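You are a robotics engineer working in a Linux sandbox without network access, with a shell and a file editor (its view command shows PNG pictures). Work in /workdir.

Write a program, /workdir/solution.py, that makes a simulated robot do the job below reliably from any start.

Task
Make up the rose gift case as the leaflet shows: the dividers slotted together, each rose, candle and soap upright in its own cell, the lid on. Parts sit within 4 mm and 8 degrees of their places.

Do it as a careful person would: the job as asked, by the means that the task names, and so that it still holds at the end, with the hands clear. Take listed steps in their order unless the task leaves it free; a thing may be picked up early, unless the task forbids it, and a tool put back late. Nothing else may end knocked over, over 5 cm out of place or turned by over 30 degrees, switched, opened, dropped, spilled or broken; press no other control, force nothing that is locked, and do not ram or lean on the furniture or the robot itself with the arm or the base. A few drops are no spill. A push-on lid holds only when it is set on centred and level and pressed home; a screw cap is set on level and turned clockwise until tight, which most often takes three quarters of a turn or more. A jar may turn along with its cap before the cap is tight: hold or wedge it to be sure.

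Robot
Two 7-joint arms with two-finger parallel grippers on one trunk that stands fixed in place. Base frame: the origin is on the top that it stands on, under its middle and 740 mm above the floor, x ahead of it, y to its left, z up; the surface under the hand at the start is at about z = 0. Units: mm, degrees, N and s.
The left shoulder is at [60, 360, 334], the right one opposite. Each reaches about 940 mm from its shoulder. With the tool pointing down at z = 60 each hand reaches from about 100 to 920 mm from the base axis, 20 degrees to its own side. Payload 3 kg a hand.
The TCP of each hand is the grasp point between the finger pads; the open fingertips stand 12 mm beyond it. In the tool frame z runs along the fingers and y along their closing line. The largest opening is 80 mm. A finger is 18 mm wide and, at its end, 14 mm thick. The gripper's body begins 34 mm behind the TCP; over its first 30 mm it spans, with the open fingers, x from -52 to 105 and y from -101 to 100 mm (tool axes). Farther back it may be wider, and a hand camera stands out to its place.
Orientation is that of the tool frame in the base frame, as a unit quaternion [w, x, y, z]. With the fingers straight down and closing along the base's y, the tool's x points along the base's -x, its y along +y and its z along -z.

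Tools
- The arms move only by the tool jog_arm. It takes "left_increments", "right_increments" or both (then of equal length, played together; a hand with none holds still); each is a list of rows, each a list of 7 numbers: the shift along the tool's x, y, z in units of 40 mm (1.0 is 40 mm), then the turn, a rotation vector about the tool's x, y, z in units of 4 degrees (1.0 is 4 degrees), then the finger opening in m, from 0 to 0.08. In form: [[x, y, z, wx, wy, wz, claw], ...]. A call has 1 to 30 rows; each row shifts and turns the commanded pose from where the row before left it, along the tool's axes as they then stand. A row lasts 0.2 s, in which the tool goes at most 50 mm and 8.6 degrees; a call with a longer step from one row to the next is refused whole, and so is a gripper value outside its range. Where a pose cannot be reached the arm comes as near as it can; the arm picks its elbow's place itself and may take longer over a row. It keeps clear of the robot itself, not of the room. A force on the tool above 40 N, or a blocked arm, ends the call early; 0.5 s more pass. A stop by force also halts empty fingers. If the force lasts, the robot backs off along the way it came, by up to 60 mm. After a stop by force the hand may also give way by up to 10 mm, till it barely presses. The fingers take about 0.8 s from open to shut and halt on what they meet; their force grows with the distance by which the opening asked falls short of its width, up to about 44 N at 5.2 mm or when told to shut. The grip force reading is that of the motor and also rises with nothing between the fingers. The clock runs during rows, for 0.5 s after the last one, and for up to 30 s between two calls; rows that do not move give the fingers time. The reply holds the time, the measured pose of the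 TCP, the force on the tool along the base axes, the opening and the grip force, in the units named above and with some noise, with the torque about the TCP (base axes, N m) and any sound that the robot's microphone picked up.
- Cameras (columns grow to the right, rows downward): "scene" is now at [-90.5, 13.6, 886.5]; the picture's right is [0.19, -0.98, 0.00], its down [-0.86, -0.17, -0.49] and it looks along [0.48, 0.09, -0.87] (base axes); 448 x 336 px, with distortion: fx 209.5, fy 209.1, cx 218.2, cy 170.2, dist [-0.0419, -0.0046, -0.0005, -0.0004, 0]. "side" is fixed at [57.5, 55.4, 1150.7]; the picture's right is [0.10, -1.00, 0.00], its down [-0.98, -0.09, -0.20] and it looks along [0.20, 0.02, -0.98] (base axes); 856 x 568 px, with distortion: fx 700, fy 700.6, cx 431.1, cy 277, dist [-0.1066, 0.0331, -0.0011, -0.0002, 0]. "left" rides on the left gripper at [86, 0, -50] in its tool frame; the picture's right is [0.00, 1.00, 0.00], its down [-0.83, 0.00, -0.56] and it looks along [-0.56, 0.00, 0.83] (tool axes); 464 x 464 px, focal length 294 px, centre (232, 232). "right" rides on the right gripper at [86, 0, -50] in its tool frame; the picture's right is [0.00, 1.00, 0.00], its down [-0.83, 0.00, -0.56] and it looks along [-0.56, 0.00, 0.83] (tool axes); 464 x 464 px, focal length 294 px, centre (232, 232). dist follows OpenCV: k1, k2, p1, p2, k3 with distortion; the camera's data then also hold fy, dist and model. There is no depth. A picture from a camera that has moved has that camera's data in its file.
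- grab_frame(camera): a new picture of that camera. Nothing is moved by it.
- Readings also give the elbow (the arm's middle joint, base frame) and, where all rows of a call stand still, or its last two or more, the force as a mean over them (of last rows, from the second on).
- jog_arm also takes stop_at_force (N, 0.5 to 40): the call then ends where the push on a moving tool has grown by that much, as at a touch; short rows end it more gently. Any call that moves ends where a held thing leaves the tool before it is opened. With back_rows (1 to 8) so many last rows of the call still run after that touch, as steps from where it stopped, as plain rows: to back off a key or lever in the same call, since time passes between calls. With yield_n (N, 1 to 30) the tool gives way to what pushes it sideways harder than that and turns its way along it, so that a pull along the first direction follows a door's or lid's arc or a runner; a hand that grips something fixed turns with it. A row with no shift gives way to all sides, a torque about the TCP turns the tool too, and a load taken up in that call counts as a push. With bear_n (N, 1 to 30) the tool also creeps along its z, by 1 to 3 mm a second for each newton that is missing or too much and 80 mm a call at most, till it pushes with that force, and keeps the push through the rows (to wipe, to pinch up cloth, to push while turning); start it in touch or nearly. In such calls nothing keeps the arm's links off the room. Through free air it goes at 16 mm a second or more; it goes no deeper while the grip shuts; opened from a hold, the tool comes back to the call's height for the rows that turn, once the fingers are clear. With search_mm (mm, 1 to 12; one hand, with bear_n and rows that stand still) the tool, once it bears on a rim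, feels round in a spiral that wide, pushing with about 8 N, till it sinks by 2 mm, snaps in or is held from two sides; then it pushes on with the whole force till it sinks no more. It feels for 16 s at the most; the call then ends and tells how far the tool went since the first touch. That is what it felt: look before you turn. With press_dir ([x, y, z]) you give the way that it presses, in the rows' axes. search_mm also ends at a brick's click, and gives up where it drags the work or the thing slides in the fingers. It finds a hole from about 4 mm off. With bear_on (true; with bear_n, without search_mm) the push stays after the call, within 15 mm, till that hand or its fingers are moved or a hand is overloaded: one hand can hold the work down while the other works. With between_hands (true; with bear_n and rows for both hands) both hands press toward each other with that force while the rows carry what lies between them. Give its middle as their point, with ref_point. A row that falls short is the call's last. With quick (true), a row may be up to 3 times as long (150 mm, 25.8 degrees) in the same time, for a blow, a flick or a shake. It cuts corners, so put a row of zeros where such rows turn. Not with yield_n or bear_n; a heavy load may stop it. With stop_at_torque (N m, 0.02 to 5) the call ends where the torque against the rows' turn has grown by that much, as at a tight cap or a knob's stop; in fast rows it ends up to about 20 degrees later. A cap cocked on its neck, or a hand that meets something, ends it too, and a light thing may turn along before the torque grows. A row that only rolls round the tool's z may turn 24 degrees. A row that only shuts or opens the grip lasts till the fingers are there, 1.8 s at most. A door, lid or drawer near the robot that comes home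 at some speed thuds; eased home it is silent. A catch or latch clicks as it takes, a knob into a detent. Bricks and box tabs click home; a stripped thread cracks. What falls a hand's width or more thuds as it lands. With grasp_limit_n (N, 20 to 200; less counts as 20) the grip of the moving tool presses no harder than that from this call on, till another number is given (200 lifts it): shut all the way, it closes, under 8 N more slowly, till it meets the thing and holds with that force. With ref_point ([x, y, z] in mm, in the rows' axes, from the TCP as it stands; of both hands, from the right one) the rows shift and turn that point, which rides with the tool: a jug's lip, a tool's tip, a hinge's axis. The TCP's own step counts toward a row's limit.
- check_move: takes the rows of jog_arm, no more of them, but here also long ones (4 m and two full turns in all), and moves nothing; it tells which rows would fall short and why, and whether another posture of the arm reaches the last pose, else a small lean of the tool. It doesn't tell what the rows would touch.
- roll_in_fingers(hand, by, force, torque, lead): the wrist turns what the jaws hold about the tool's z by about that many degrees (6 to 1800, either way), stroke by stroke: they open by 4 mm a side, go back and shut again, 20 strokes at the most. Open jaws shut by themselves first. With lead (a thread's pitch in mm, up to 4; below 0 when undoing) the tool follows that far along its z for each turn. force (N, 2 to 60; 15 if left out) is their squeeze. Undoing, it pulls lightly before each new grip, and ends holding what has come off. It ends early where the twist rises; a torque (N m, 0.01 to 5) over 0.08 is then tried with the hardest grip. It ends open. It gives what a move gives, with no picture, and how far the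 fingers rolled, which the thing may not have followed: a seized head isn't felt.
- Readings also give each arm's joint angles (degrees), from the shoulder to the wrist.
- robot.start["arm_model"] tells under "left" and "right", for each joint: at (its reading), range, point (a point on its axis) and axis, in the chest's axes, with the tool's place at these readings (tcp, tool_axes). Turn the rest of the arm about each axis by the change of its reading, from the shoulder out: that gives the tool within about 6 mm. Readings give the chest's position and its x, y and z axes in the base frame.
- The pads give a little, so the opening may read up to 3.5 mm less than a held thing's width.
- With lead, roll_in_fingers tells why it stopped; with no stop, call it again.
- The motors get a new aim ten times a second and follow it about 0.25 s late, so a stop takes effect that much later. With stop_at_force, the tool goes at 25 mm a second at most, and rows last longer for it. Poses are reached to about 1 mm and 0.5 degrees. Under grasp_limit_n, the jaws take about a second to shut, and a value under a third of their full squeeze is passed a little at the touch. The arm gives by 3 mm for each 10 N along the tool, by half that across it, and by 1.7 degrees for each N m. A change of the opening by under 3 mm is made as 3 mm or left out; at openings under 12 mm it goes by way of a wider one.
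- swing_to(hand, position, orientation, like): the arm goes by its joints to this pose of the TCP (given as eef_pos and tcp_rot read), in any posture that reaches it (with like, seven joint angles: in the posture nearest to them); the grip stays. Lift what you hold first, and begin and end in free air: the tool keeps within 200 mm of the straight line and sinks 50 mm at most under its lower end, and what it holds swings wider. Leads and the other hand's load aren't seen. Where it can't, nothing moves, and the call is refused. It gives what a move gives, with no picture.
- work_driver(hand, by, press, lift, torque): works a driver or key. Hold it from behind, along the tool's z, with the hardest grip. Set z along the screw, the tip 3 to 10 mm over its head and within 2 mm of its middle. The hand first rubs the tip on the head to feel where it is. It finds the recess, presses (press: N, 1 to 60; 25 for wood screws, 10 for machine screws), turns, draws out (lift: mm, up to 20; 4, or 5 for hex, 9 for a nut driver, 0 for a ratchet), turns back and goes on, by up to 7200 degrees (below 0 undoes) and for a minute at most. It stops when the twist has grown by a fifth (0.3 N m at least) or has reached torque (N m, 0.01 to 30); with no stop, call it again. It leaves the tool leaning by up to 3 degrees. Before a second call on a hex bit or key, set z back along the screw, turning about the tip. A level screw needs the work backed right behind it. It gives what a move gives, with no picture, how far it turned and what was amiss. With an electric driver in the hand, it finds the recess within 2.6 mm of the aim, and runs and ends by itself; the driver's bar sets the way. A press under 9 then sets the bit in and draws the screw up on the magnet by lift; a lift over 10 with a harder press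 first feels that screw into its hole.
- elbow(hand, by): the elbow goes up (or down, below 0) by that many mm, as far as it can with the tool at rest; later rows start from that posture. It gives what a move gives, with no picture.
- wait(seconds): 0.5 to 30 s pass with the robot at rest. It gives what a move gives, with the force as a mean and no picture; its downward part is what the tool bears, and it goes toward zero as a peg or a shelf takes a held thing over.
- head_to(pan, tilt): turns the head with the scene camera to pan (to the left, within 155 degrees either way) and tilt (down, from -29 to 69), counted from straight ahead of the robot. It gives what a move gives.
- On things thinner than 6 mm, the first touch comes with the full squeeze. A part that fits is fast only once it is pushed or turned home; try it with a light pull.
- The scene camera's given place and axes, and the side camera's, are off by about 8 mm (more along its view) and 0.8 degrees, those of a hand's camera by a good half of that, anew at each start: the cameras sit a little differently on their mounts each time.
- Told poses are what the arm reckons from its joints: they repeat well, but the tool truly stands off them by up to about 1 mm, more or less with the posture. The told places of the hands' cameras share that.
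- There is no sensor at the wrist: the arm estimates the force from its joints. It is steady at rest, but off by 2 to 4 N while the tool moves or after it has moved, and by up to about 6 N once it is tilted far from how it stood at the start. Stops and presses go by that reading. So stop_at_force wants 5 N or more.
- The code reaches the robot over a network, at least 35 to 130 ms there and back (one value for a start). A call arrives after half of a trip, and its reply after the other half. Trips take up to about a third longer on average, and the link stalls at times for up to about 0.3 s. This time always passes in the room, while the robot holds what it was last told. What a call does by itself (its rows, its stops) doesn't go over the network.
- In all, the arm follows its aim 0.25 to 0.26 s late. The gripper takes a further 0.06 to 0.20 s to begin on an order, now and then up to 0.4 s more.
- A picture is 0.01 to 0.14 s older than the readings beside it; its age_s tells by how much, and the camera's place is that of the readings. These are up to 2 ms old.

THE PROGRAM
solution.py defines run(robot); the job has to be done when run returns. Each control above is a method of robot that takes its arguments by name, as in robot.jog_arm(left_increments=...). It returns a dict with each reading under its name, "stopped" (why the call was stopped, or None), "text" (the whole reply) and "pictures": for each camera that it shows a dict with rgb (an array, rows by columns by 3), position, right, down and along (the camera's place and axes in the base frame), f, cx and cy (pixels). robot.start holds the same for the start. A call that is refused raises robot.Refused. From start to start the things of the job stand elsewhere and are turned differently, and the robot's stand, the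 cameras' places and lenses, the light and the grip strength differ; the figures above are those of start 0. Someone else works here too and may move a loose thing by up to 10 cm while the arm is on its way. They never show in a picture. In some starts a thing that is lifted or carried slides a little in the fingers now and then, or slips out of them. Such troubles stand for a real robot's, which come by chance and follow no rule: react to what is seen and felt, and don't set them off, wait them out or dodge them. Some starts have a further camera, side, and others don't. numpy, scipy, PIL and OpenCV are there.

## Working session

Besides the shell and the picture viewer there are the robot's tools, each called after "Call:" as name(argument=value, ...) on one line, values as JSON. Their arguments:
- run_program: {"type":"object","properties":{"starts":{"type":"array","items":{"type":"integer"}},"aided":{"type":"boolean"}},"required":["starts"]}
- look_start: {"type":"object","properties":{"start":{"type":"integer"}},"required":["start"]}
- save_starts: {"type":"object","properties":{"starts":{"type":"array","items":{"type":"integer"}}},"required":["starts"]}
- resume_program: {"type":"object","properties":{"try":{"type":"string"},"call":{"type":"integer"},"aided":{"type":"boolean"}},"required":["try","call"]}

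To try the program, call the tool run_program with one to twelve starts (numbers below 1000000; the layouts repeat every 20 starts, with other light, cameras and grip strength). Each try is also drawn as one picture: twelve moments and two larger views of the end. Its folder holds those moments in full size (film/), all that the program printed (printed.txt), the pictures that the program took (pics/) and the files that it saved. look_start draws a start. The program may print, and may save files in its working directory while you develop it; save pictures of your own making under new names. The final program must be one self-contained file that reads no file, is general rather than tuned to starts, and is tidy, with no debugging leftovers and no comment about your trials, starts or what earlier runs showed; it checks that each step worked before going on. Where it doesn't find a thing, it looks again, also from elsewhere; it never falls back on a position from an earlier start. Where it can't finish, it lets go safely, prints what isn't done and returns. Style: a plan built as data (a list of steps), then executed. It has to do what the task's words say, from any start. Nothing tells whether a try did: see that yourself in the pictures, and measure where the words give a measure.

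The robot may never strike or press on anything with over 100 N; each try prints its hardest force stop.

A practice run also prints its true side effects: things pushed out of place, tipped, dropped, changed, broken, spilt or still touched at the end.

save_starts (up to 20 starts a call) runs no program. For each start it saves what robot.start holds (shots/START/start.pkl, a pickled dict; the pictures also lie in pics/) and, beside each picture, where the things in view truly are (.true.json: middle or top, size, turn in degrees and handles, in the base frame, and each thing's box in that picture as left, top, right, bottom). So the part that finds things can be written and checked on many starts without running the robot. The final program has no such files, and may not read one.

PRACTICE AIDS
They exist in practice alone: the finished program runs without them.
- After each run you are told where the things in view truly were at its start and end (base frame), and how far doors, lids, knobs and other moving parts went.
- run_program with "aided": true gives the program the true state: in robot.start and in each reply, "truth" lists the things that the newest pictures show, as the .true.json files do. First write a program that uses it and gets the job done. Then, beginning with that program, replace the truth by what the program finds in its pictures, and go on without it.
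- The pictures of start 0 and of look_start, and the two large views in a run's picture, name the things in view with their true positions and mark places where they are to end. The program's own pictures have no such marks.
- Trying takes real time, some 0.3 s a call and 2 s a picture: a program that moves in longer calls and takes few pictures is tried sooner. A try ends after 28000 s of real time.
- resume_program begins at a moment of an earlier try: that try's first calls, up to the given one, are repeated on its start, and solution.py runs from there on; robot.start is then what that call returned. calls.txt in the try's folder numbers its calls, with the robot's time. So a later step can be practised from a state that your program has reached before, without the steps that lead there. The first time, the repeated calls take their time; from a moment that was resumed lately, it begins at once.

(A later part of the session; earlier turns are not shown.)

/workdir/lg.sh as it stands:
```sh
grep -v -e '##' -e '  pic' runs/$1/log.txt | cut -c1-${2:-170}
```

Call:
run_program(starts=[40,41,42,43,44,45,46,47,48,49,50,51], aided=false)

```text
start 40: the program ran to its end; ended at 973 s after 754 calls; force stops 0; side effects: none; picture: runs/028_start40/film.png
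truly, at the start (base frame, mm): gift case middle [346.0, 92.0, 16.0], turned 98.0 degrees; long divider middle [228.0, 427.0, 21.0], turned -93.0 degrees; short divider middle [209.0, -179.0, 21.0], turned -96.0 degrees; long divider middle [268.0, 424.0, 21.0], turned -93.0 degrees; short divider middle [248.0, -184.0, 21.0], turned -96.0 degrees; votive candle middle [316.0, -112.0, 28.0], turned -96.0 degrees; votive candle middle [308.0, -190.0, 28.0], turned -96.0 degrees; rose bloom middle [285.0, -278.0, 29.0], turned -172.0 degrees; rose bloom middle [384.0, -99.0, 29.0], turned 162.0 degrees; rose bloom middle [410.0, -184.0, 29.0], turned 94.0 degrees; rose bloom middle [385.0, -310.0, 29.0], turned 15.0 degrees; round soap middle [457.0, -111.0, 27.0], turned -83.0 degrees; round soap middle [478.0, -176.0, 27.0], turned -25.0 degrees; rose bloom middle [510.0, -308.0, 18.0], turned 123.0 degrees; clear case lid middle [444.0, 492.0, 47.0], turned -118.0 degrees; gift case leaflet middle [635.0, 113.0, 133.0], turned -92.0 degrees
truly, at the end (base frame, mm): gift case middle [346.0, 92.0, 16.0], turned 98.0 degrees; long divider middle [374.0, 96.0, 18.0], turned -82.0 degrees; short divider middle [350.0, 62.0, 18.0], turned -172.0 degrees; long divider middle [319.0, 88.0, 18.0], turned -83.0 degrees; short divider middle [342.0, 123.0, 18.0], turned -172.0 degrees; votive candle middle [356.0, 32.0, 25.0], turned -31.0 degrees; votive candle middle [337.0, 153.0, 25.0], turned -152.0 degrees; rose bloom middle [410.0, 38.0, 26.0], turned -92.0 degrees; rose bloom middle [284.0, 143.0, 26.0], turned 173.0 degrees; rose bloom middle [394.0, 159.0, 26.0], turned 48.0 degrees; rose bloom middle [301.0, 25.0, 26.0], turned -48.0 degrees; round soap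 middle [291.0, 84.0, 24.0], turned -13.0 degrees; round soap middle [401.0, 99.0, 24.0], turned 2.0 degrees; rose bloom middle [346.0, 90.0, 26.0], turned -161.0 degrees; clear case lid middle [347.0, 93.0, 52.0], turned 98.0 degrees
white rose at (0, 0): the white rose is off its place
red rose at (1, -1): the red rose is off its place
The gift case is made up.

start 41: the program ran to its end; ended at 1179 s after 892 calls; force stops 0; side effects: none; picture: runs/028_start41/film.png
truly, at the start (base frame, mm): gift case middle [378.0, 69.0, 16.0], turned -89.0 degrees; long divider middle [216.0, 367.0, 21.0], turned -78.0 degrees; short divider middle [227.0, -233.0, 21.0], turned -90.0 degrees; long divider middle [256.0, 375.0, 21.0], turned -78.0 degrees; short divider middle [267.0, -232.0, 21.0], turned -90.0 degrees; votive candle middle [327.0, -154.0, 28.0], turned -90.0 degrees; votive candle middle [327.0, -232.0, 28.0], turned -90.0 degrees; rose bloom middle [322.0, -293.0, 29.0], turned 83.0 degrees; rose bloom middle [538.0, -321.0, 18.0], turned 89.0 degrees; rose bloom middle [478.0, -211.0, 29.0], turned -105.0 degrees; rose bloom middle [281.0, -71.0, 18.0], turned 1.0 degrees; round soap middle [469.0, -100.0, 24.0], turned 111.0 degrees; round soap middle [401.0, -288.0, 27.0], turned -1.0 degrees; rose bloom middle [436.0, -385.0, 18.0], turned 178.0 degrees; clear case lid middle [405.0, 388.0, 48.0], turned -76.0 degrees; gift case trimmings board middle [357.0, -232.0, 9.0], turned -90.0 degrees
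truly, at the end (base frame, mm): gift case middle [378.0, 68.0, 16.0], turned -90.0 degrees; long divider middle [406.0, 68.0, 18.0], turned -90.0 degrees; short divider middle [379.0, 38.0, 18.0], turned 0.0 degrees; long divider middle [351.0, 68.0, 18.0], turned -90.0 degrees; short divider middle [379.0, 99.0, 18.0], turned 0.0 degrees; votive candle middle [378.0, 8.0, 25.0], turned -78.0 degrees; votive candle middle [378.0, 129.0, 25.0], turned -77.0 degrees; rose bloom middle [432.0, 129.0, 26.0], turned 110.0 degrees; rose bloom middle [323.0, 7.0, 26.0], turned -145.0 degrees; rose bloom middle [323.0, 130.0, 26.0], turned -28.0 degrees; rose bloom middle [433.0, 8.0, 26.0], turned -153.0 degrees; round soap middle [434.0, 70.0, 24.0], turned 112.0 degrees; round soap middle [324.0, 67.0, 24.0], turned 11.0 degrees; rose bloom middle [378.0, 67.0, 26.0], turned -129.0 degrees; clear case lid middle [379.0, 67.0, 52.0], turned -90.0 degrees
short divider at (0.5, 0): the short divider does not go in
short divider at (0.5, 0): the short divider does not go in
short divider at (0.5, 0): the left arm finds no way
short divider at (0.5, 0): the left arm finds no way
short divider at (0.5, 0): the left arm finds no way
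short divider at (0.5, 0): the left arm finds no way
short divider at (0.5, 0): the left arm finds no way
short divider at (0.5, 0): the left arm finds no way
The gift case is made up.

start 42: the program ran to its end; ended at 925 s after 689 calls; force stops 0; side effects: none; picture: runs/028_start42/film.png
truly, at the start (base frame, mm): gift case middle [382.0, -26.0, 16.0], turned -170.0 degrees; long divider middle [207.0, 269.0, 21.0], turned -84.0 degrees; short divider middle [230.0, -330.0, 21.0], turned -90.0 degrees; long divider middle [246.0, 274.0, 21.0], turned -84.0 degrees; short divider middle [270.0, -330.0, 21.0], turned -90.0 degrees; votive candle middle [319.0, -194.0, 24.0], turned -40.0 degrees; votive candle middle [339.0, -316.0, 28.0], turned -77.0 degrees; rose bloom middle [278.0, -479.0, 18.0], turned -180.0 degrees; rose bloom middle [403.0, -252.0, 29.0], turned -90.0 degrees; rose bloom middle [403.0, -330.0, 29.0], turned -90.0 degrees; rose bloom middle [403.0, -408.0, 29.0], turned -90.0 degrees; round soap middle [485.0, -262.0, 27.0], turned -136.0 degrees; round soap middle [476.0, -330.0, 27.0], turned -90.0 degrees; rose bloom middle [492.0, -406.0, 29.0], turned 134.0 degrees; clear case lid middle [366.0, 339.0, 48.0], turned -79.0 degrees; gift case leaflet middle [627.0, -5.0, 133.0], turned -91.0 degrees
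truly, at the end (base frame, mm): gift case middle [382.0, -26.0, 16.0], turned -170.0 degrees; long divider middle [387.0, -52.0, 18.0], turned -170.0 degrees; short divider middle [352.0, -31.0, 18.0], turned -80.0 degrees; long divider middle [377.0, 1.0, 18.0], turned -170.0 degrees; short divider middle [412.0, -21.0, 18.0], turned -80.0 degrees; votive candle middle [322.0, -37.0, 25.0], turned -96.0 degrees; votive candle middle [442.0, -16.0, 25.0], turned -133.0 degrees; rose bloom middle [331.0, -91.0, 26.0], turned 157.0 degrees; rose bloom middle [433.0, 41.0, 26.0], turned -62.0 degrees; rose bloom middle [453.0, -69.0, 26.0], turned -62.0 degrees; rose bloom middle [313.0, 19.0, 26.0], turned 37.0 degrees; round soap middle [391.0, -80.0, 24.0], turned -100.0 degrees; round soap middle [373.0, 28.0, 24.0], turned 7.0 degrees; rose bloom middle [382.0, -28.0, 26.0], turned -158.0 degrees; clear case lid middle [383.0, -25.0, 52.0], turned -170.0 degrees
The gift case is made up.

start 43: the program ran to its end; ended at 889 s after 655 calls; force stops 0; side effects: none; picture: runs/028_start43/film.png
truly, at the start (base frame, mm): gift case middle [309.0, -58.0, 16.0], turned -61.0 degrees; long divider middle [205.0, 216.0, 21.0], turned -79.0 degrees; short divider middle [220.0, -395.0, 21.0], turned -89.0 degrees; long divider middle [244.0, 223.0, 21.0], turned -79.0 degrees; short divider middle [260.0, -394.0, 21.0], turned -89.0 degrees; votive candle middle [296.0, -312.0, 28.0], turned -75.0 degrees; votive candle middle [320.0, -393.0, 28.0], turned -89.0 degrees; rose bloom middle [306.0, -500.0, 29.0], turned 78.0 degrees; rose bloom middle [392.0, -314.0, 29.0], turned -89.0 degrees; rose bloom middle [393.0, -392.0, 29.0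], turned -89.0 degrees; rose bloom middle [394.0, -470.0, 29.0], turned -89.0 degrees; round soap middle [458.0, -333.0, 27.0], turned -11.0 degrees; round soap middle [466.0, -391.0, 27.0], turned -89.0 degrees; rose bloom middle [467.0, -469.0, 29.0], turned -89.0 degrees; clear case lid middle [372.0, 263.0, 48.0], turned -89.0 degrees; gift case leaflet middle [620.0, -75.0, 133.0], turned -90.0 degrees
truly, at the end (base frame, mm): gift case middle [309.0, -58.0, 16.0], turned -61.0 degrees; long divider middle [285.0, -71.0, 18.0], turned -61.0 degrees; short divider middle [324.0, -84.0, 18.0], turned 29.0 degrees; long divider middle [333.0, -44.0, 18.0], turned 119.0 degrees; short divider middle [294.0, -31.0, 18.0], turned 30.0 degrees; votive candle middle [278.0, -4.0, 25.0], turned -57.0 degrees; votive candle middle [338.0, -111.0, 25.0], turned -116.0 degrees; rose bloom middle [387.0, -84.0, 26.0], turned 31.0 degrees; rose bloom middle [232.0, -31.0, 26.0], turned -132.0 degrees; rose bloom middle [328.0, 23.0, 26.0], turned -131.0 degrees; rose bloom middle [290.0, -139.0, 26.0], turned 32.0 degrees; round soap middle [260.0, -84.0, 24.0], turned 6.0 degrees; round soap middle [357.0, -31.0, 24.0], turned -63.0 degrees; rose bloom middle [308.0, -58.0, 26.0], turned -94.0 degrees; clear case lid middle [309.0, -58.0, 52.0], turned -61.0 degrees
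soap at (0, 1): the fingers did not shut on the soap
The gift case is made up.

start 44: the program ran to its end; ended at 1177 s after 857 calls; force stops 0; side effects: none; picture: runs/028_start44/film.png
truly, at the start (base frame, mm): gift case middle [352.0, -18.0, 16.0], turned 163.0 degrees; long divider middle [206.0, 342.0, 21.0], turned -99.0 degrees; short divider middle [224.0, -329.0, 21.0], turned -87.0 degrees; long divider middle [246.0, 336.0, 21.0], turned -99.0 degrees; short divider middle [264.0, -327.0, 21.0], turned -87.0 degrees; votive candle middle [291.0, -193.0, 25.0], turned -172.0 degrees; votive candle middle [371.0, -258.0, 28.0], turned -83.0 degrees; rose bloom middle [310.0, -356.0, 29.0], turned 31.0 degrees; rose bloom middle [354.0, -204.0, 29.0], turned 3.0 degrees; rose bloom middle [302.0, -269.0, 29.0], turned -10.0 degrees; rose bloom middle [382.0, -395.0, 29.0], turned -87.0 degrees; round soap middle [453.0, -246.0, 27.0], turned -170.0 degrees; round soap middle [524.0, -410.0, 23.0], turned 20.0 degrees; rose bloom middle [450.0, -422.0, 29.0], turned -120.0 degrees; clear case lid middle [384.0, 315.0, 48.0], turned -99.0 degrees; gift case leaflet middle [623.0, -38.0, 133.0], turned -90.0 degrees
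truly, at the end (base frame, mm): gift case middle [351.0, -18.0, 16.0], turned 163.0 degrees; long divider middle [359.0, 8.0, 18.0], turned 163.0 degrees; short divider middle [380.0, -27.0, 18.0], turned 73.0 degrees; long divider middle [342.0, -44.0, 18.0], turned -17.0 degrees; short divider middle [322.0, -9.0, 18.0], turned -107.0 degrees; votive candle middle [409.0, -38.0, 25.0], turned -157.0 degrees; votive candle middle [294.0, 0.0, 25.0], turned -82.0 degrees; rose bloom middle [307.0, 53.0, 26.0], turned 104.0 degrees; rose bloom middle [425.0, 17.0, 26.0], turned 4.0 degrees; rose bloom middle [277.0, -53.0, 26.0], turned 22.0 degrees; rose bloom middle [393.0, -89.0, 26.0], turned -40.0 degrees; round soap middle [336.0, -70.0, 24.0], turned -146.0 degrees; round soap middle [367.0, 34.0, 24.0], turned 123.0 degrees; rose bloom middle [351.0, -19.0, 26.0], turned -50.0 degrees; clear case lid middle [351.0, -18.0, 52.0], turned 163.0 degrees
soap at (0, -1): the soap is off its place
red rose at (1, 1): the red rose is off its place
The gift case is made up.

start 45: the program ran to its end; ended at 911 s after 693 calls; force stops 0; side effects: none; picture: runs/028_start45/film.png
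truly, at the start (base frame, mm): gift case middle [356.0, -122.0, 16.0], turned 144.0 degrees; long divider middle [207.0, 239.0, 21.0], turned -97.0 degrees; short divider middle [230.0, -430.0, 21.0], turned -90.0 degrees; long divider middle [246.0, 234.0, 21.0], turned -97.0 degrees; short divider middle [270.0, -430.0, 21.0], turned -90.0 degrees; votive candle middle [330.0, -352.0, 28.0], turned -90.0 degrees; votive candle middle [333.0, -417.0, 28.0], turned 11.0 degrees; rose bloom middle [393.0, -534.0, 29.0], turned -40.0 degrees; rose bloom middle [403.0, -352.0, 29.0], turned -90.0 degrees; rose bloom middle [421.0, -408.0, 29.0], turned 89.0 degrees; rose bloom middle [480.0, -590.0, 18.0], turned -176.0 degrees; round soap middle [486.0, -365.0, 27.0], turned 88.0 degrees; round soap middle [476.0, -430.0, 27.0], turned -90.0 degrees; rose bloom middle [482.0, -489.0, 29.0], turned 18.0 degrees; clear case lid middle [387.0, 258.0, 48.0], turned 163.0 degrees; gift case leaflet middle [629.0, -166.0, 133.0], turned -91.0 degrees
truly, at the end (base frame, mm): gift case middle [356.0, -122.0, 16.0], turned 144.0 degrees; long divider middle [373.0, -100.0, 18.0], turned -36.0 degrees; short divider middle [381.0, -141.0, 18.0], turned 54.0 degrees; long divider middle [340.0, -145.0, 18.0], turned -36.0 degrees; short divider middle [331.0, -104.0, 18.0], turned -126.0 degrees; votive candle middle [307.0, -86.0, 25.0], turned -93.0 degrees; votive candle middle [406.0, -158.0, 25.0], turned 8.0 degrees; rose bloom middle [339.0, -44.0, 26.0], turned 50.0 degrees; rose bloom middle [275.0, -130.0, 26.0], turned -48.0 degrees; rose bloom middle [373.0, -203.0, 26.0], turned 156.0 degrees; rose bloom middle [437.0, -114.0, 26.0], turned 136.0 degrees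; round soap middle [388.0, -78.0, 24.0], turned 95.0 degrees; round soap middle [324.0, -168.0, 24.0], turned -24.0 degrees; rose bloom middle [357.0, -124.0, 26.0], turned -155.0 degrees; clear case lid middle [356.0, -123.0, 52.0], turned 144.0 degrees
red rose at (1, 1): the fingers met something on their way to the red rose
The gift case is made up.

start 46: the program ran to its end; ended at 825 s after 639 calls; force stops 0; side effects: none; picture: runs/028_start46/film.png
truly, at the start (base frame, mm): gift case middle [313.0, 50.0, 16.0], turned -4.0 degrees; long divider middle [213.0, 325.0, 21.0], turned -83.0 degrees; short divider middle [227.0, -225.0, 21.0], turned -91.0 degrees; long divider middle [253.0, 330.0, 21.0], turned -83.0 degrees; short divider middle [267.0, -225.0, 21.0], turned -91.0 degrees; votive candle middle [328.0, -148.0, 28.0], turned -91.0 degrees; votive candle middle [305.0, -226.0, 28.0], turned 162.0 degrees; rose bloom middle [343.0, -321.0, 29.0], turned 88.0 degrees; rose bloom middle [401.0, -148.0, 29.0], turned -91.0 degrees; rose bloom middle [426.0, -243.0, 29.0], turned -156.0 degrees; rose bloom middle [399.0, -304.0, 29.0], turned -91.0 degrees; round soap middle [472.0, -108.0, 27.0], turned -44.0 degrees; round soap middle [502.0, -247.0, 27.0], turned -10.0 degrees; rose bloom middle [477.0, -340.0, 29.0], turned 46.0 degrees; clear case lid middle [419.0, 441.0, 46.0], turned 78.0 degrees; gift case trimmings board middle [357.0, -226.0, 9.0], turned -91.0 degrees
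truly, at the end (base frame, mm): gift case middle [313.0, 51.0, 16.0], turned -4.0 degrees; long divider middle [316.0, 78.0, 18.0], turned -4.0 degrees; short divider middle [283.0, 53.0, 18.0], turned -94.0 degrees; long divider middle [312.0, 24.0, 18.0], turned -4.0 degrees; short divider middle [344.0, 48.0, 18.0], turned -94.0 degrees; votive candle middle [374.0, 46.0, 25.0], turned -76.0 degrees; votive candle middle [254.0, 55.0, 25.0], turned 80.0 degrees; rose bloom middle [377.0, 102.0, 26.0], turned 102.0 degrees; rose bloom middle [247.0, 0.0, 26.0], turned -97.0 degrees; rose bloom middle [257.0, 110.0, 26.0], turned -101.0 degrees; rose bloom middle [370.0, -7.0, 26.0], turned -17.0 degrees; round soap middle [309.0, -5.0, 24.0], turned -38.0 degrees; round soap middle [318.0, 106.0, 24.0], turned 13.0 degrees; rose bloom middle [312.0, 50.0, 26.0], turned 144.0 degrees; clear case lid middle [313.0, 50.0, 52.0], turned -4.0 degrees
red rose at (1, -1): the fingers did not shut on the red rose
The gift case is made up.

start 47: the program ran to its end; ended at 784 s after 615 calls; force stops 0; side effects: none; picture: runs/028_start47/film.png
truly, at the start (base frame, mm): gift case middle [389.0, -7.0, 16.0], turned 6.0 degrees; long divider middle [207.0, 243.0, 21.0], turned -87.0 degrees; short divider middle [223.0, -278.0, 21.0], turned -91.0 degrees; long divider middle [247.0, 245.0, 21.0], turned -87.0 degrees; short divider middle [263.0, -279.0, 21.0], turned -91.0 degrees; votive candle middle [317.0, -170.0, 28.0], turned 113.0 degrees; votive candle middle [311.0, -259.0, 28.0], turned -115.0 degrees; rose bloom middle [310.0, -346.0, 29.0], turned 145.0 degrees; rose bloom middle [398.0, -204.0, 29.0], turned -91.0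 degrees; rose bloom middle [394.0, -268.0, 29.0], turned 23.0 degrees; rose bloom middle [383.0, -399.0, 29.0], turned 2.0 degrees; round soap middle [484.0, -177.0, 27.0], turned 142.0 degrees; round soap middle [469.0, -284.0, 27.0], turned -91.0 degrees; rose bloom middle [466.0, -346.0, 29.0], turned -29.0 degrees; clear case lid middle [387.0, 253.0, 48.0], turned -87.0 degrees; gift case leaflet middle [624.0, 5.0, 133.0], turned -90.0 degrees
truly, at the end (base frame, mm): gift case middle [389.0, -7.0, 16.0], turned 6.0 degrees; long divider middle [392.0, -35.0, 18.0], turned -174.0 degrees; short divider middle [359.0, -11.0, 18.0], turned 96.0 degrees; long divider middle [387.0, 20.0, 18.0], turned -174.0 degrees; short divider middle [420.0, -4.0, 18.0], turned -84.0 degrees; votive candle middle [329.0, -14.0, 25.0], turned 87.0 degrees; votive candle middle [450.0, -1.0, 25.0], turned -91.0 degrees; rose bloom middle [324.0, 42.0, 26.0], turned 88.0 degrees; rose bloom middle [444.0, 55.0, 26.0], turned -67.0 degrees; rose bloom middle [455.0, -54.0, 26.0], turned 47.0 degrees; rose bloom middle [336.0, -68.0, 26.0], turned -54.0 degrees; round soap middle [384.0, 47.0, 24.0], turned 176.0 degrees; round soap middle [396.0, -62.0, 24.0], turned 1.0 degrees; rose bloom middle [388.0, -7.0, 26.0], turned 20.0 degrees; clear case lid middle [389.0, -7.0, 52.0], turned -174.0 degrees
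The gift case is made up.

start 48: the program ran to its end; ended at 995 s after 800 calls; force stops 0; side effects: none; picture: runs/028_start48/film.png
truly, at the start (base frame, mm): gift case middle [370.0, -70.0, 16.0], turned 1.0 degrees; long divider middle [221.0, 192.0, 21.0], turned -77.0 degrees; short divider middle [210.0, -330.0, 21.0], turned -91.0 degrees; long divider middle [260.0, 201.0, 21.0], turned -77.0 degrees; short divider middle [250.0, -330.0, 21.0], turned -91.0 degrees; votive candle middle [315.0, -186.0, 24.0], turned -23.0 degrees; votive candle middle [310.0, -331.0, 28.0], turned -91.0 degrees; rose bloom middle [292.0, -448.0, 29.0], turned 31.0 degrees; rose bloom middle [399.0, -187.0, 22.0], turned 67.0 degrees; rose bloom middle [386.0, -313.0, 29.0], turned -177.0 degrees; rose bloom middle [381.0, -434.0, 29.0], turned -135.0 degrees; round soap middle [456.0, -254.0, 27.0], turned -91.0 degrees; round soap middle [456.0, -332.0, 27.0], turned -91.0 degrees; rose bloom middle [484.0, -421.0, 29.0], turned 100.0 degrees; clear case lid middle [445.0, 310.0, 46.0], turned 101.0 degrees; gift case leaflet middle [637.0, -50.0, 133.0], turned -90.0 degrees
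truly, at the end (base frame, mm): gift case middle [371.0, -70.0, 16.0], turned 1.0 degrees; long divider middle [370.0, -43.0, 18.0], turned -179.0 degrees; short divider middle [340.0, -71.0, 18.0], turned 91.0 degrees; long divider middle [371.0, -98.0, 18.0], turned -179.0 degrees; short divider middle [402.0, -69.0, 18.0], turned -89.0 degrees; votive candle middle [310.0, -72.0, 25.0], turned -152.0 degrees; votive candle middle [432.0, -69.0, 25.0], turned -56.0 degrees; rose bloom middle [309.0, -16.0, 26.0], turned -32.0 degrees; rose bloom middle [312.0, -125.0, 26.0], turned 46.0 degrees; rose bloom middle [430.0, -13.0, 26.0], turned -158.0 degrees; rose bloom middle [432.0, -124.0, 26.0], turned -17.0 degrees; round soap middle [369.0, -15.0, 24.0], turned -71.0 degrees; round soap middle [372.0, -125.0, 24.0], turned -70.0 degrees; rose bloom middle [369.0, -70.0, 26.0], turned -141.0 degrees; clear case lid middle [371.0, -69.0, 52.0], turned 1.0 degrees
The gift case is made up.

start 49: the program ran to its end; ended at 980 s after 757 calls; force stops 0; side effects: none; picture: runs/028_start49/film.png
truly, at the start (base frame, mm): gift case middle [312.0, 38.0, 16.0], turned 82.0 degrees; long divider middle [184.0, 298.0, 21.0], turned -88.0 degrees; short divider middle [180.0, -280.0, 21.0], turned -90.0 degrees; long divider middle [224.0, 299.0, 21.0], turned -88.0 degrees; short divider middle [220.0, -280.0, 21.0], turned -90.0 degrees; votive candle middle [231.0, -145.0, 24.0], turned -150.0 degrees; votive candle middle [260.0, -261.0, 28.0], turned -95.0 degrees; rose bloom middle [282.0, -391.0, 29.0], turned 11.0 degrees; rose bloom middle [347.0, -218.0, 29.0], turned 151.0 degrees; rose bloom middle [342.0, -325.0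, 29.0], turned -149.0 degrees; rose bloom middle [397.0, -398.0, 29.0], turned -113.0 degrees; round soap middle [438.0, -144.0, 23.0], turned 134.0 degrees; round soap middle [449.0, -300.0, 27.0], turned 2.0 degrees; rose bloom middle [499.0, -418.0, 18.0], turned -113.0 degrees; clear case lid middle [386.0, 393.0, 46.0], turned -5.0 degrees; gift case leaflet middle [586.0, -4.0, 133.0], turned -90.0 degrees
truly, at the end (base frame, mm): gift case middle [312.0, 38.0, 16.0], turned 82.0 degrees; long divider middle [339.0, 34.0, 18.0], turned -98.0 degrees; short divider middle [308.0, 7.0, 18.0], turned 172.0 degrees; long divider middle [285.0, 41.0, 18.0], turned -98.0 degrees; short divider middle [316.0, 68.0, 18.0], turned 172.0 degrees; votive candle middle [305.0, -24.0, 25.0], turned -115.0 degrees; votive candle middle [320.0, 97.0, 25.0], turned -133.0 degrees; rose bloom middle [248.0, -16.0, 26.0], turned 22.0 degrees; rose bloom middle [265.0, 105.0, 26.0], turned 65.0 degrees; rose bloom middle [374.0, 90.0, 26.0], turned -145.0 degrees; rose bloom middle [358.0, -30.0, 26.0], turned -78.0 degrees; round soap middle [366.0, 31.0, 24.0], turned -178.0 degrees; round soap middle [258.0, 46.0, 24.0], turned 58.0 degrees; rose bloom middle [311.0, 38.0, 26.0], turned 71.0 degrees; clear case lid middle [312.0, 37.0, 52.0], turned -98.0 degrees
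soap at (0, 1): the soap is off its place
soap at (0, 1): the right arm stopped in row 4 (right hand): the held thing left the tool; the commanded pose is now the measured one
The gift case is made up.

start 50: the program ran to its end; ended at 992 s after 754 calls; force stops 0; side effects: none; picture: runs/028_start50/film.png
truly, at the start (base frame, mm): gift case middle [317.0, 53.0, 16.0], turned 90.0 degrees; long divider middle [233.0, 319.0, 21.0], turned -90.0 degrees; short divider middle [219.0, -229.0, 21.0], turned -89.0 degrees; long divider middle [273.0, 319.0, 21.0], turned -90.0 degrees; short divider middle [259.0, -229.0, 21.0], turned -89.0 degrees; votive candle middle [293.0, -71.0, 19.0], turned 179.0 degrees; votive candle middle [280.0, -362.0, 25.0], turned 10.0 degrees; rose bloom middle [313.0, -286.0, 29.0], turned 13.0 degrees; rose bloom middle [391.0, -149.0, 29.0], turned -89.0 degrees; rose bloom middle [392.0, -227.0, 29.0], turned -89.0 degrees; rose bloom middle [479.0, -315.0, 29.0], turned 87.0 degrees; round soap middle [464.0, -111.0, 27.0], turned 177.0 degrees; round soap middle [465.0, -206.0, 27.0], turned -125.0 degrees; rose bloom middle [309.0, -215.0, 29.0], turned 100.0 degrees; clear case lid middle [413.0, 318.0, 48.0], turned -90.0 degrees; gift case trimmings board middle [349.0, -228.0, 9.0], turned -89.0 degrees
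truly, at the end (base frame, mm): gift case middle [317.0, 53.0, 16.0], turned 90.0 degrees; long divider middle [344.0, 53.0, 18.0], turned -91.0 degrees; short divider middle [316.0, 23.0, 18.0], turned 0.0 degrees; long divider middle [289.0, 54.0, 18.0], turned 89.0 degrees; short divider middle [317.0, 84.0, 18.0], turned 180.0 degrees; votive candle middle [316.0, -9.0, 25.0], turned -30.0 degrees; votive candle middle [317.0, 115.0, 25.0], turned -39.0 degrees; rose bloom middle [371.0, -8.0, 26.0], turned 40.0 degrees; rose bloom middle [372.0, 112.0, 26.0], turned -87.0 degrees; rose bloom middle [262.0, -8.0, 26.0], turned -77.0 degrees; rose bloom middle [263.0, 115.0, 26.0], turned 134.0 degrees; round soap middle [262.0, 53.0, 24.0], turned -152.0 degrees; round soap middle [371.0, 53.0, 24.0], turned -107.0 degrees; rose bloom middle [316.0, 53.0, 26.0], turned 111.0 degrees; clear case lid middle [317.0, 53.0, 52.0], turned -90.0 degrees
candle at (1, 0): the candle is off its place
The gift case is made up.

start 51: the program ran to its end; ended at 950 s after 701 calls; force stops 0; side effects: none; picture: runs/028_start51/film.png
truly, at the start (base frame, mm): gift case middle [348.0, 11.0, 16.0], turned 114.0 degrees; long divider middle [199.0, 340.0, 21.0], turned -103.0 degrees; short divider middle [213.0, -287.0, 21.0], turned -89.0 degrees; long divider middle [239.0, 331.0, 21.0], turned -103.0 degrees; short divider middle [253.0, -287.0, 21.0], turned -89.0 degrees; votive candle middle [297.0, -185.0, 28.0], turned 128.0 degrees; votive candle middle [316.0, -303.0, 28.0], turned -14.0 degrees; rose bloom middle [325.0, -399.0, 29.0], turned 157.0 degrees; rose bloom middle [378.0, -180.0, 29.0], turned 89.0 degrees; rose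 bloom middle [409.0, -263.0, 29.0], turned 9.0 degrees; rose bloom middle [387.0, -363.0, 29.0], turned -89.0 degrees; round soap middle [458.0, -207.0, 27.0], turned -89.0 degrees; round soap middle [502.0, -282.0, 25.0], turned -108.0 degrees; rose bloom middle [460.0, -363.0, 29.0], turned -89.0 degrees; clear case lid middle [394.0, 379.0, 48.0], turned 91.0 degrees; gift case leaflet middle [621.0, 10.0, 133.0], turned -87.0 degrees
truly, at the end (base frame, mm): gift case middle [348.0, 12.0, 16.0], turned 114.0 degrees; long divider middle [373.0, 24.0, 18.0], turned 114.0 degrees; short divider middle [360.0, -15.0, 18.0], turned -156.0 degrees; long divider middle [323.0, 1.0, 18.0], turned 114.0 degrees; short divider middle [335.0, 40.0, 18.0], turned 24.0 degrees; votive candle middle [371.0, -44.0, 25.0], turned 80.0 degrees; votive candle middle [322.0, 66.0, 25.0], turned -47.0 degrees; rose bloom middle [423.0, -23.0, 26.0], turned 139.0 degrees; rose bloom middle [272.0, 46.0, 26.0], turned 41.0 degrees; rose bloom middle [374.0, 89.0, 26.0], turned -38.0 degrees; rose bloom middle [322.0, -67.0, 26.0], turned -137.0 degrees; round soap middle [297.0, -10.0, 24.0], turned -18.0 degrees; round soap middle [397.0, 33.0, 24.0], turned -37.0 degrees; rose bloom middle [348.0, 13.0, 26.0], turned -114.0 degrees; clear case lid middle [347.0, 12.0, 52.0], turned -66.0 degrees
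The gift case is made up.
```

```bash
cd /workdir && ls runs/028_start41 runs/028_start41/film | head -40; cat runs/028_start41/printed.txt; sh lg.sh 028_start41 200 | sed -n 1,110p
```

```text
runs/028_start41:
calls.txt
data.pkl
film
film.png
log.txt
pics
printed.txt
solution.py

runs/028_start41/film:
00_0s.png
01_39s.png
02_82s.png
03_119s.png
04_187s.png
05_260s.png
06_412s.png
07_570s.png
08_747s.png
09_872s.png
10_1030s.png
11_1179s.png
short divider at (0.5, 0): the short divider does not go in
short divider at (0.5, 0): the short divider does not go in
short divider at (0.5, 0): the left arm finds no way
short divider at (0.5, 0): the left arm finds no way
short divider at (0.5, 0): the left arm finds no way
short divider at (0.5, 0): the left arm finds no way
short divider at (0.5, 0): the left arm finds no way
short divider at (0.5, 0): the left arm finds no way
The gift case is made up.
pads [-0.7 -1.4  0.5 -0.3] [1.]
pads [0.  0.8 0.3 0. ] [1.]
lid [404.4 387.6   6.7] 0.97 660 827
[-705.  785.] [('case', 378.0, 70.0, 0.0, 0), ('leaflet', 538.0, 4.0, 0.0, 0), ('lid', 404.0, 388.0, 7.0, 1), ('long divider', 255.0, 377.0, 21.0, 0), ('long divider', 217.0, 368.0, 21.0, 0), ('short 
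===== long divider at (0, 0.5)
  state 0 call 62 
lid [404.5 388.2   6.9] 0.45 438 536
found [('lid', 405.0, 388.0, 7.0, 0), ('long divider', 255.0, 376.0, 21.0, 0), ('long divider', 217.0, 369.0, 21.0, 0)]
choose 58 [('r', 57), ('r', 56), ('r', 52), ('l', -3), ('l', -5), ('l', -7)]
hold right long divider [255.4 375.5  21. ] [-72.   0.  28.] 180.0 180.0 [ 46.3  48.5  32.   89.8 -30.9  50.8 -12.1]
divider [ 0.  -0.3  0. ] 44 45 -0.1
gripped 2.0
shift 0.3
case [-0.8 -0.8 -0.6  0.   0.   0. ] 0.79
lowered [-0.2 -0.2  0.1]
case [-0.1  0.7 -0.5  0.   0.  -0. ] 0.87
case [ 0.2  0.6 -0.   0.  -0.  -0.1] 0.89
sunk [-0.  -0.  -0.2] [0.  0.1 0.1] [1. 1.] [86 86]
offset 0.44
===== long divider at (0, -0.5)
  state 1 call 102 
lid [404.2 388.1   7.4] 0.46 383 484
found [('lid', 404.0, 388.0, 7.0, 0), ('long divider', 216.0, 368.0, 21.0, 0)]
choose 23 []
choose 23 []
choose 102 [('r', 6), ('r', 47), ('r', 0), ('l', 47), ('l', 41), ('l', 4)]
choose 8 [('l', 85), ('l', 86), ('l', 82)]
hold left lid [404.2 388.1   7.4] [ 0.   0.  71.5] 180.0 -0.0 [ 67.6 -58.7 -85.4 159.6 -74.5  62.5 -30.8]
lid [ 0.1 -0.5 -0.4 -0.4  0.9  0. ] [0.8 0.7 0.9] [219 267 235]
gripped 21.4
put down at [439.9 400.1  72.3] 179.86
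===== long divider at (0, -0.5)
  state 2 call 130 
lid [438.3 400.6   8.5] 0.43 311 406
found [('lid', 438.0, 401.0, 9.0, 0), ('long divider', 216.0, 367.0, 21.0, 0)]
choose 76 []
choose 76 [('r', -2), ('r', 38), ('r', -8), ('l', 54), ('l', 49), ('l', 10)]
hold left long divider [215.9 367.5  21. ] [-81.    0.   23.1] 126.0 -0.0 [ 46.1  10.    2.7 158.2 -26.5  64.7  -6. ]
divider [-0.  -0.9 -0.1] 90 90 0.1
gripped 2.7
put down at [369.7 641.6  23.2] 126.09
===== long divider at (0, -0.5)
  state 3 call 157 
found [('long divider', 290.0, 626.0, 13.0, 0)]
choose 102 [('l', 84), ('l', 115), ('l', 79)]
hold left long divider [289.9 626.1  13. ] [-18.   0.  23.] 156.0 180.0 [-12.2  10.  -31.5 151.1 -11.2  41.4 -22.5]
divider [ 0. -0.  0.] 81 90 None
gripped 2.3
shift -1.3
case [-0.2 -0.6 -0.3 -0.   0.   0.2] 0.79
lowered [-0.1 -0.1 -0.6]
case [-0.3  0.2 -0.9 -0.1 -0.  -0.1] 0.89
case [ 0.5  0.5 -0.  -0.   0.1 -0.2] 0.88
sunk [ 0.  -0.4 -0. ] [0.  0.1 0. ] [1. 1.] [86 86]
offset 0.51
===== short divider at (0.5, 0)
  state 4 call 196 
found [('short divider', 227.0, -232.0, 21.0, 0), ('short divider', 268.0, -232.0, 21.0, 0), ('red rose', 323.0, -294.0, 28.0, 0), ('soap', 402.0, -288.0, 28.0, 0), ('candle', 327.0, -154.0, 28.0, 0),
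choose 166 [('r', 56), ('r', 54), ('r', 56), ('l', 129), ('l', 129), ('l', 122)]
hold left short divider [ 267.5 -231.5   21. ] [12. -0. 24.] 180.0 -0.0 [ 65.5  31.4   4.9 112.6  -4.3  36.1 -16.5]
divider [ 0.  -0.4  0.1] 81 81 -1.5
gripped 2.3
shift 0.9
case [-2.3 -0.1 -0.4  0.   0.   0. ] 0.84
lowered [-0.5 -0.7 24.7]
lowered [ 1.7  0.3 24.8]
lowered [-2.   0.3 23.6]
TROUBLE the short divider does not go in 
===== short divider at (0.5, 0)
  state 5 call 234 
put down at [ 300.8 -374.9   23.3] 179.84
found [('short divider', 291.0, -376.0, 13.0, 0), ('red rose', 477.0, -211.0, 28.0, 0), ('red rose', 320.0, -293.0, 28.0, 0), ('soap', 400.0, -287.0, 28.0, 0), ('white rose', 434.0, -384.0, 20.0, 81)]
choose 65 [('r', 59), ('r', 59), ('r', 56), ('l', 113), ('l', 110), ('l', 112)]
hold left short divider [ 290.5 -376.    13. ] [12. -0. 24.] 180.0 -0.0 [  61.7   61.7   16.9   60.5  -17.2   60.1 -100.9]
divider [ 0.  -1.1  0.1] 58 58 None
gripped 2.3
shift None
shift 1.1
case [ 0.   0.3 -0.4  0.  -0.   0. ] 0.87
lowered [ 0.5  0.3 23.3]
lowered [ 1.4  0.2 22.7]
lowered [-1.2  0.1 13.1]
TROUBLE the short divider does not go in 
===== short divider at (0.5, 0)
  state 6 call 286 
TROUBLE the left arm finds no way 
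===== short divider at (0.5, 0)
  state 7 call 287 
TROUBLE the left arm finds no way 
===== short divider at (0.5, 0)
  state 8 call 287 
TROUBLE the left arm finds no way 
===== short divider at (0.5, 0)
  state 9 call 287 
TROUBLE the left arm finds no way 
===== short divider at (0.5, 0)
  state 10 call 287 
TROUBLE the left arm finds no way 
===== short divider at (0.5, 0)
  state 11 call 287 
TROUBLE the left arm finds no way 
===== short divider at (0.5, 0)
  state 12 call 287 
put down at [279.2 224.9  23.5] 179.89
found [('short divider', 293.0, 225.0, 13.0, 0)]
choose 77 [('r', 130), ('r', 127), ('r', 125), ('l', 106), ('l', 63), ('l', 49)]
hold right short divider [292.5 225.3  13. ] [-12.    0.   23.7] 168.0 180.0 [ 50.8  37.3  16.9 105.1   1.   44.1  63.6]
divider [-0.  -0.2 -0. ] 53 53 -2.3
gripped 2.3
shift -0.3
```

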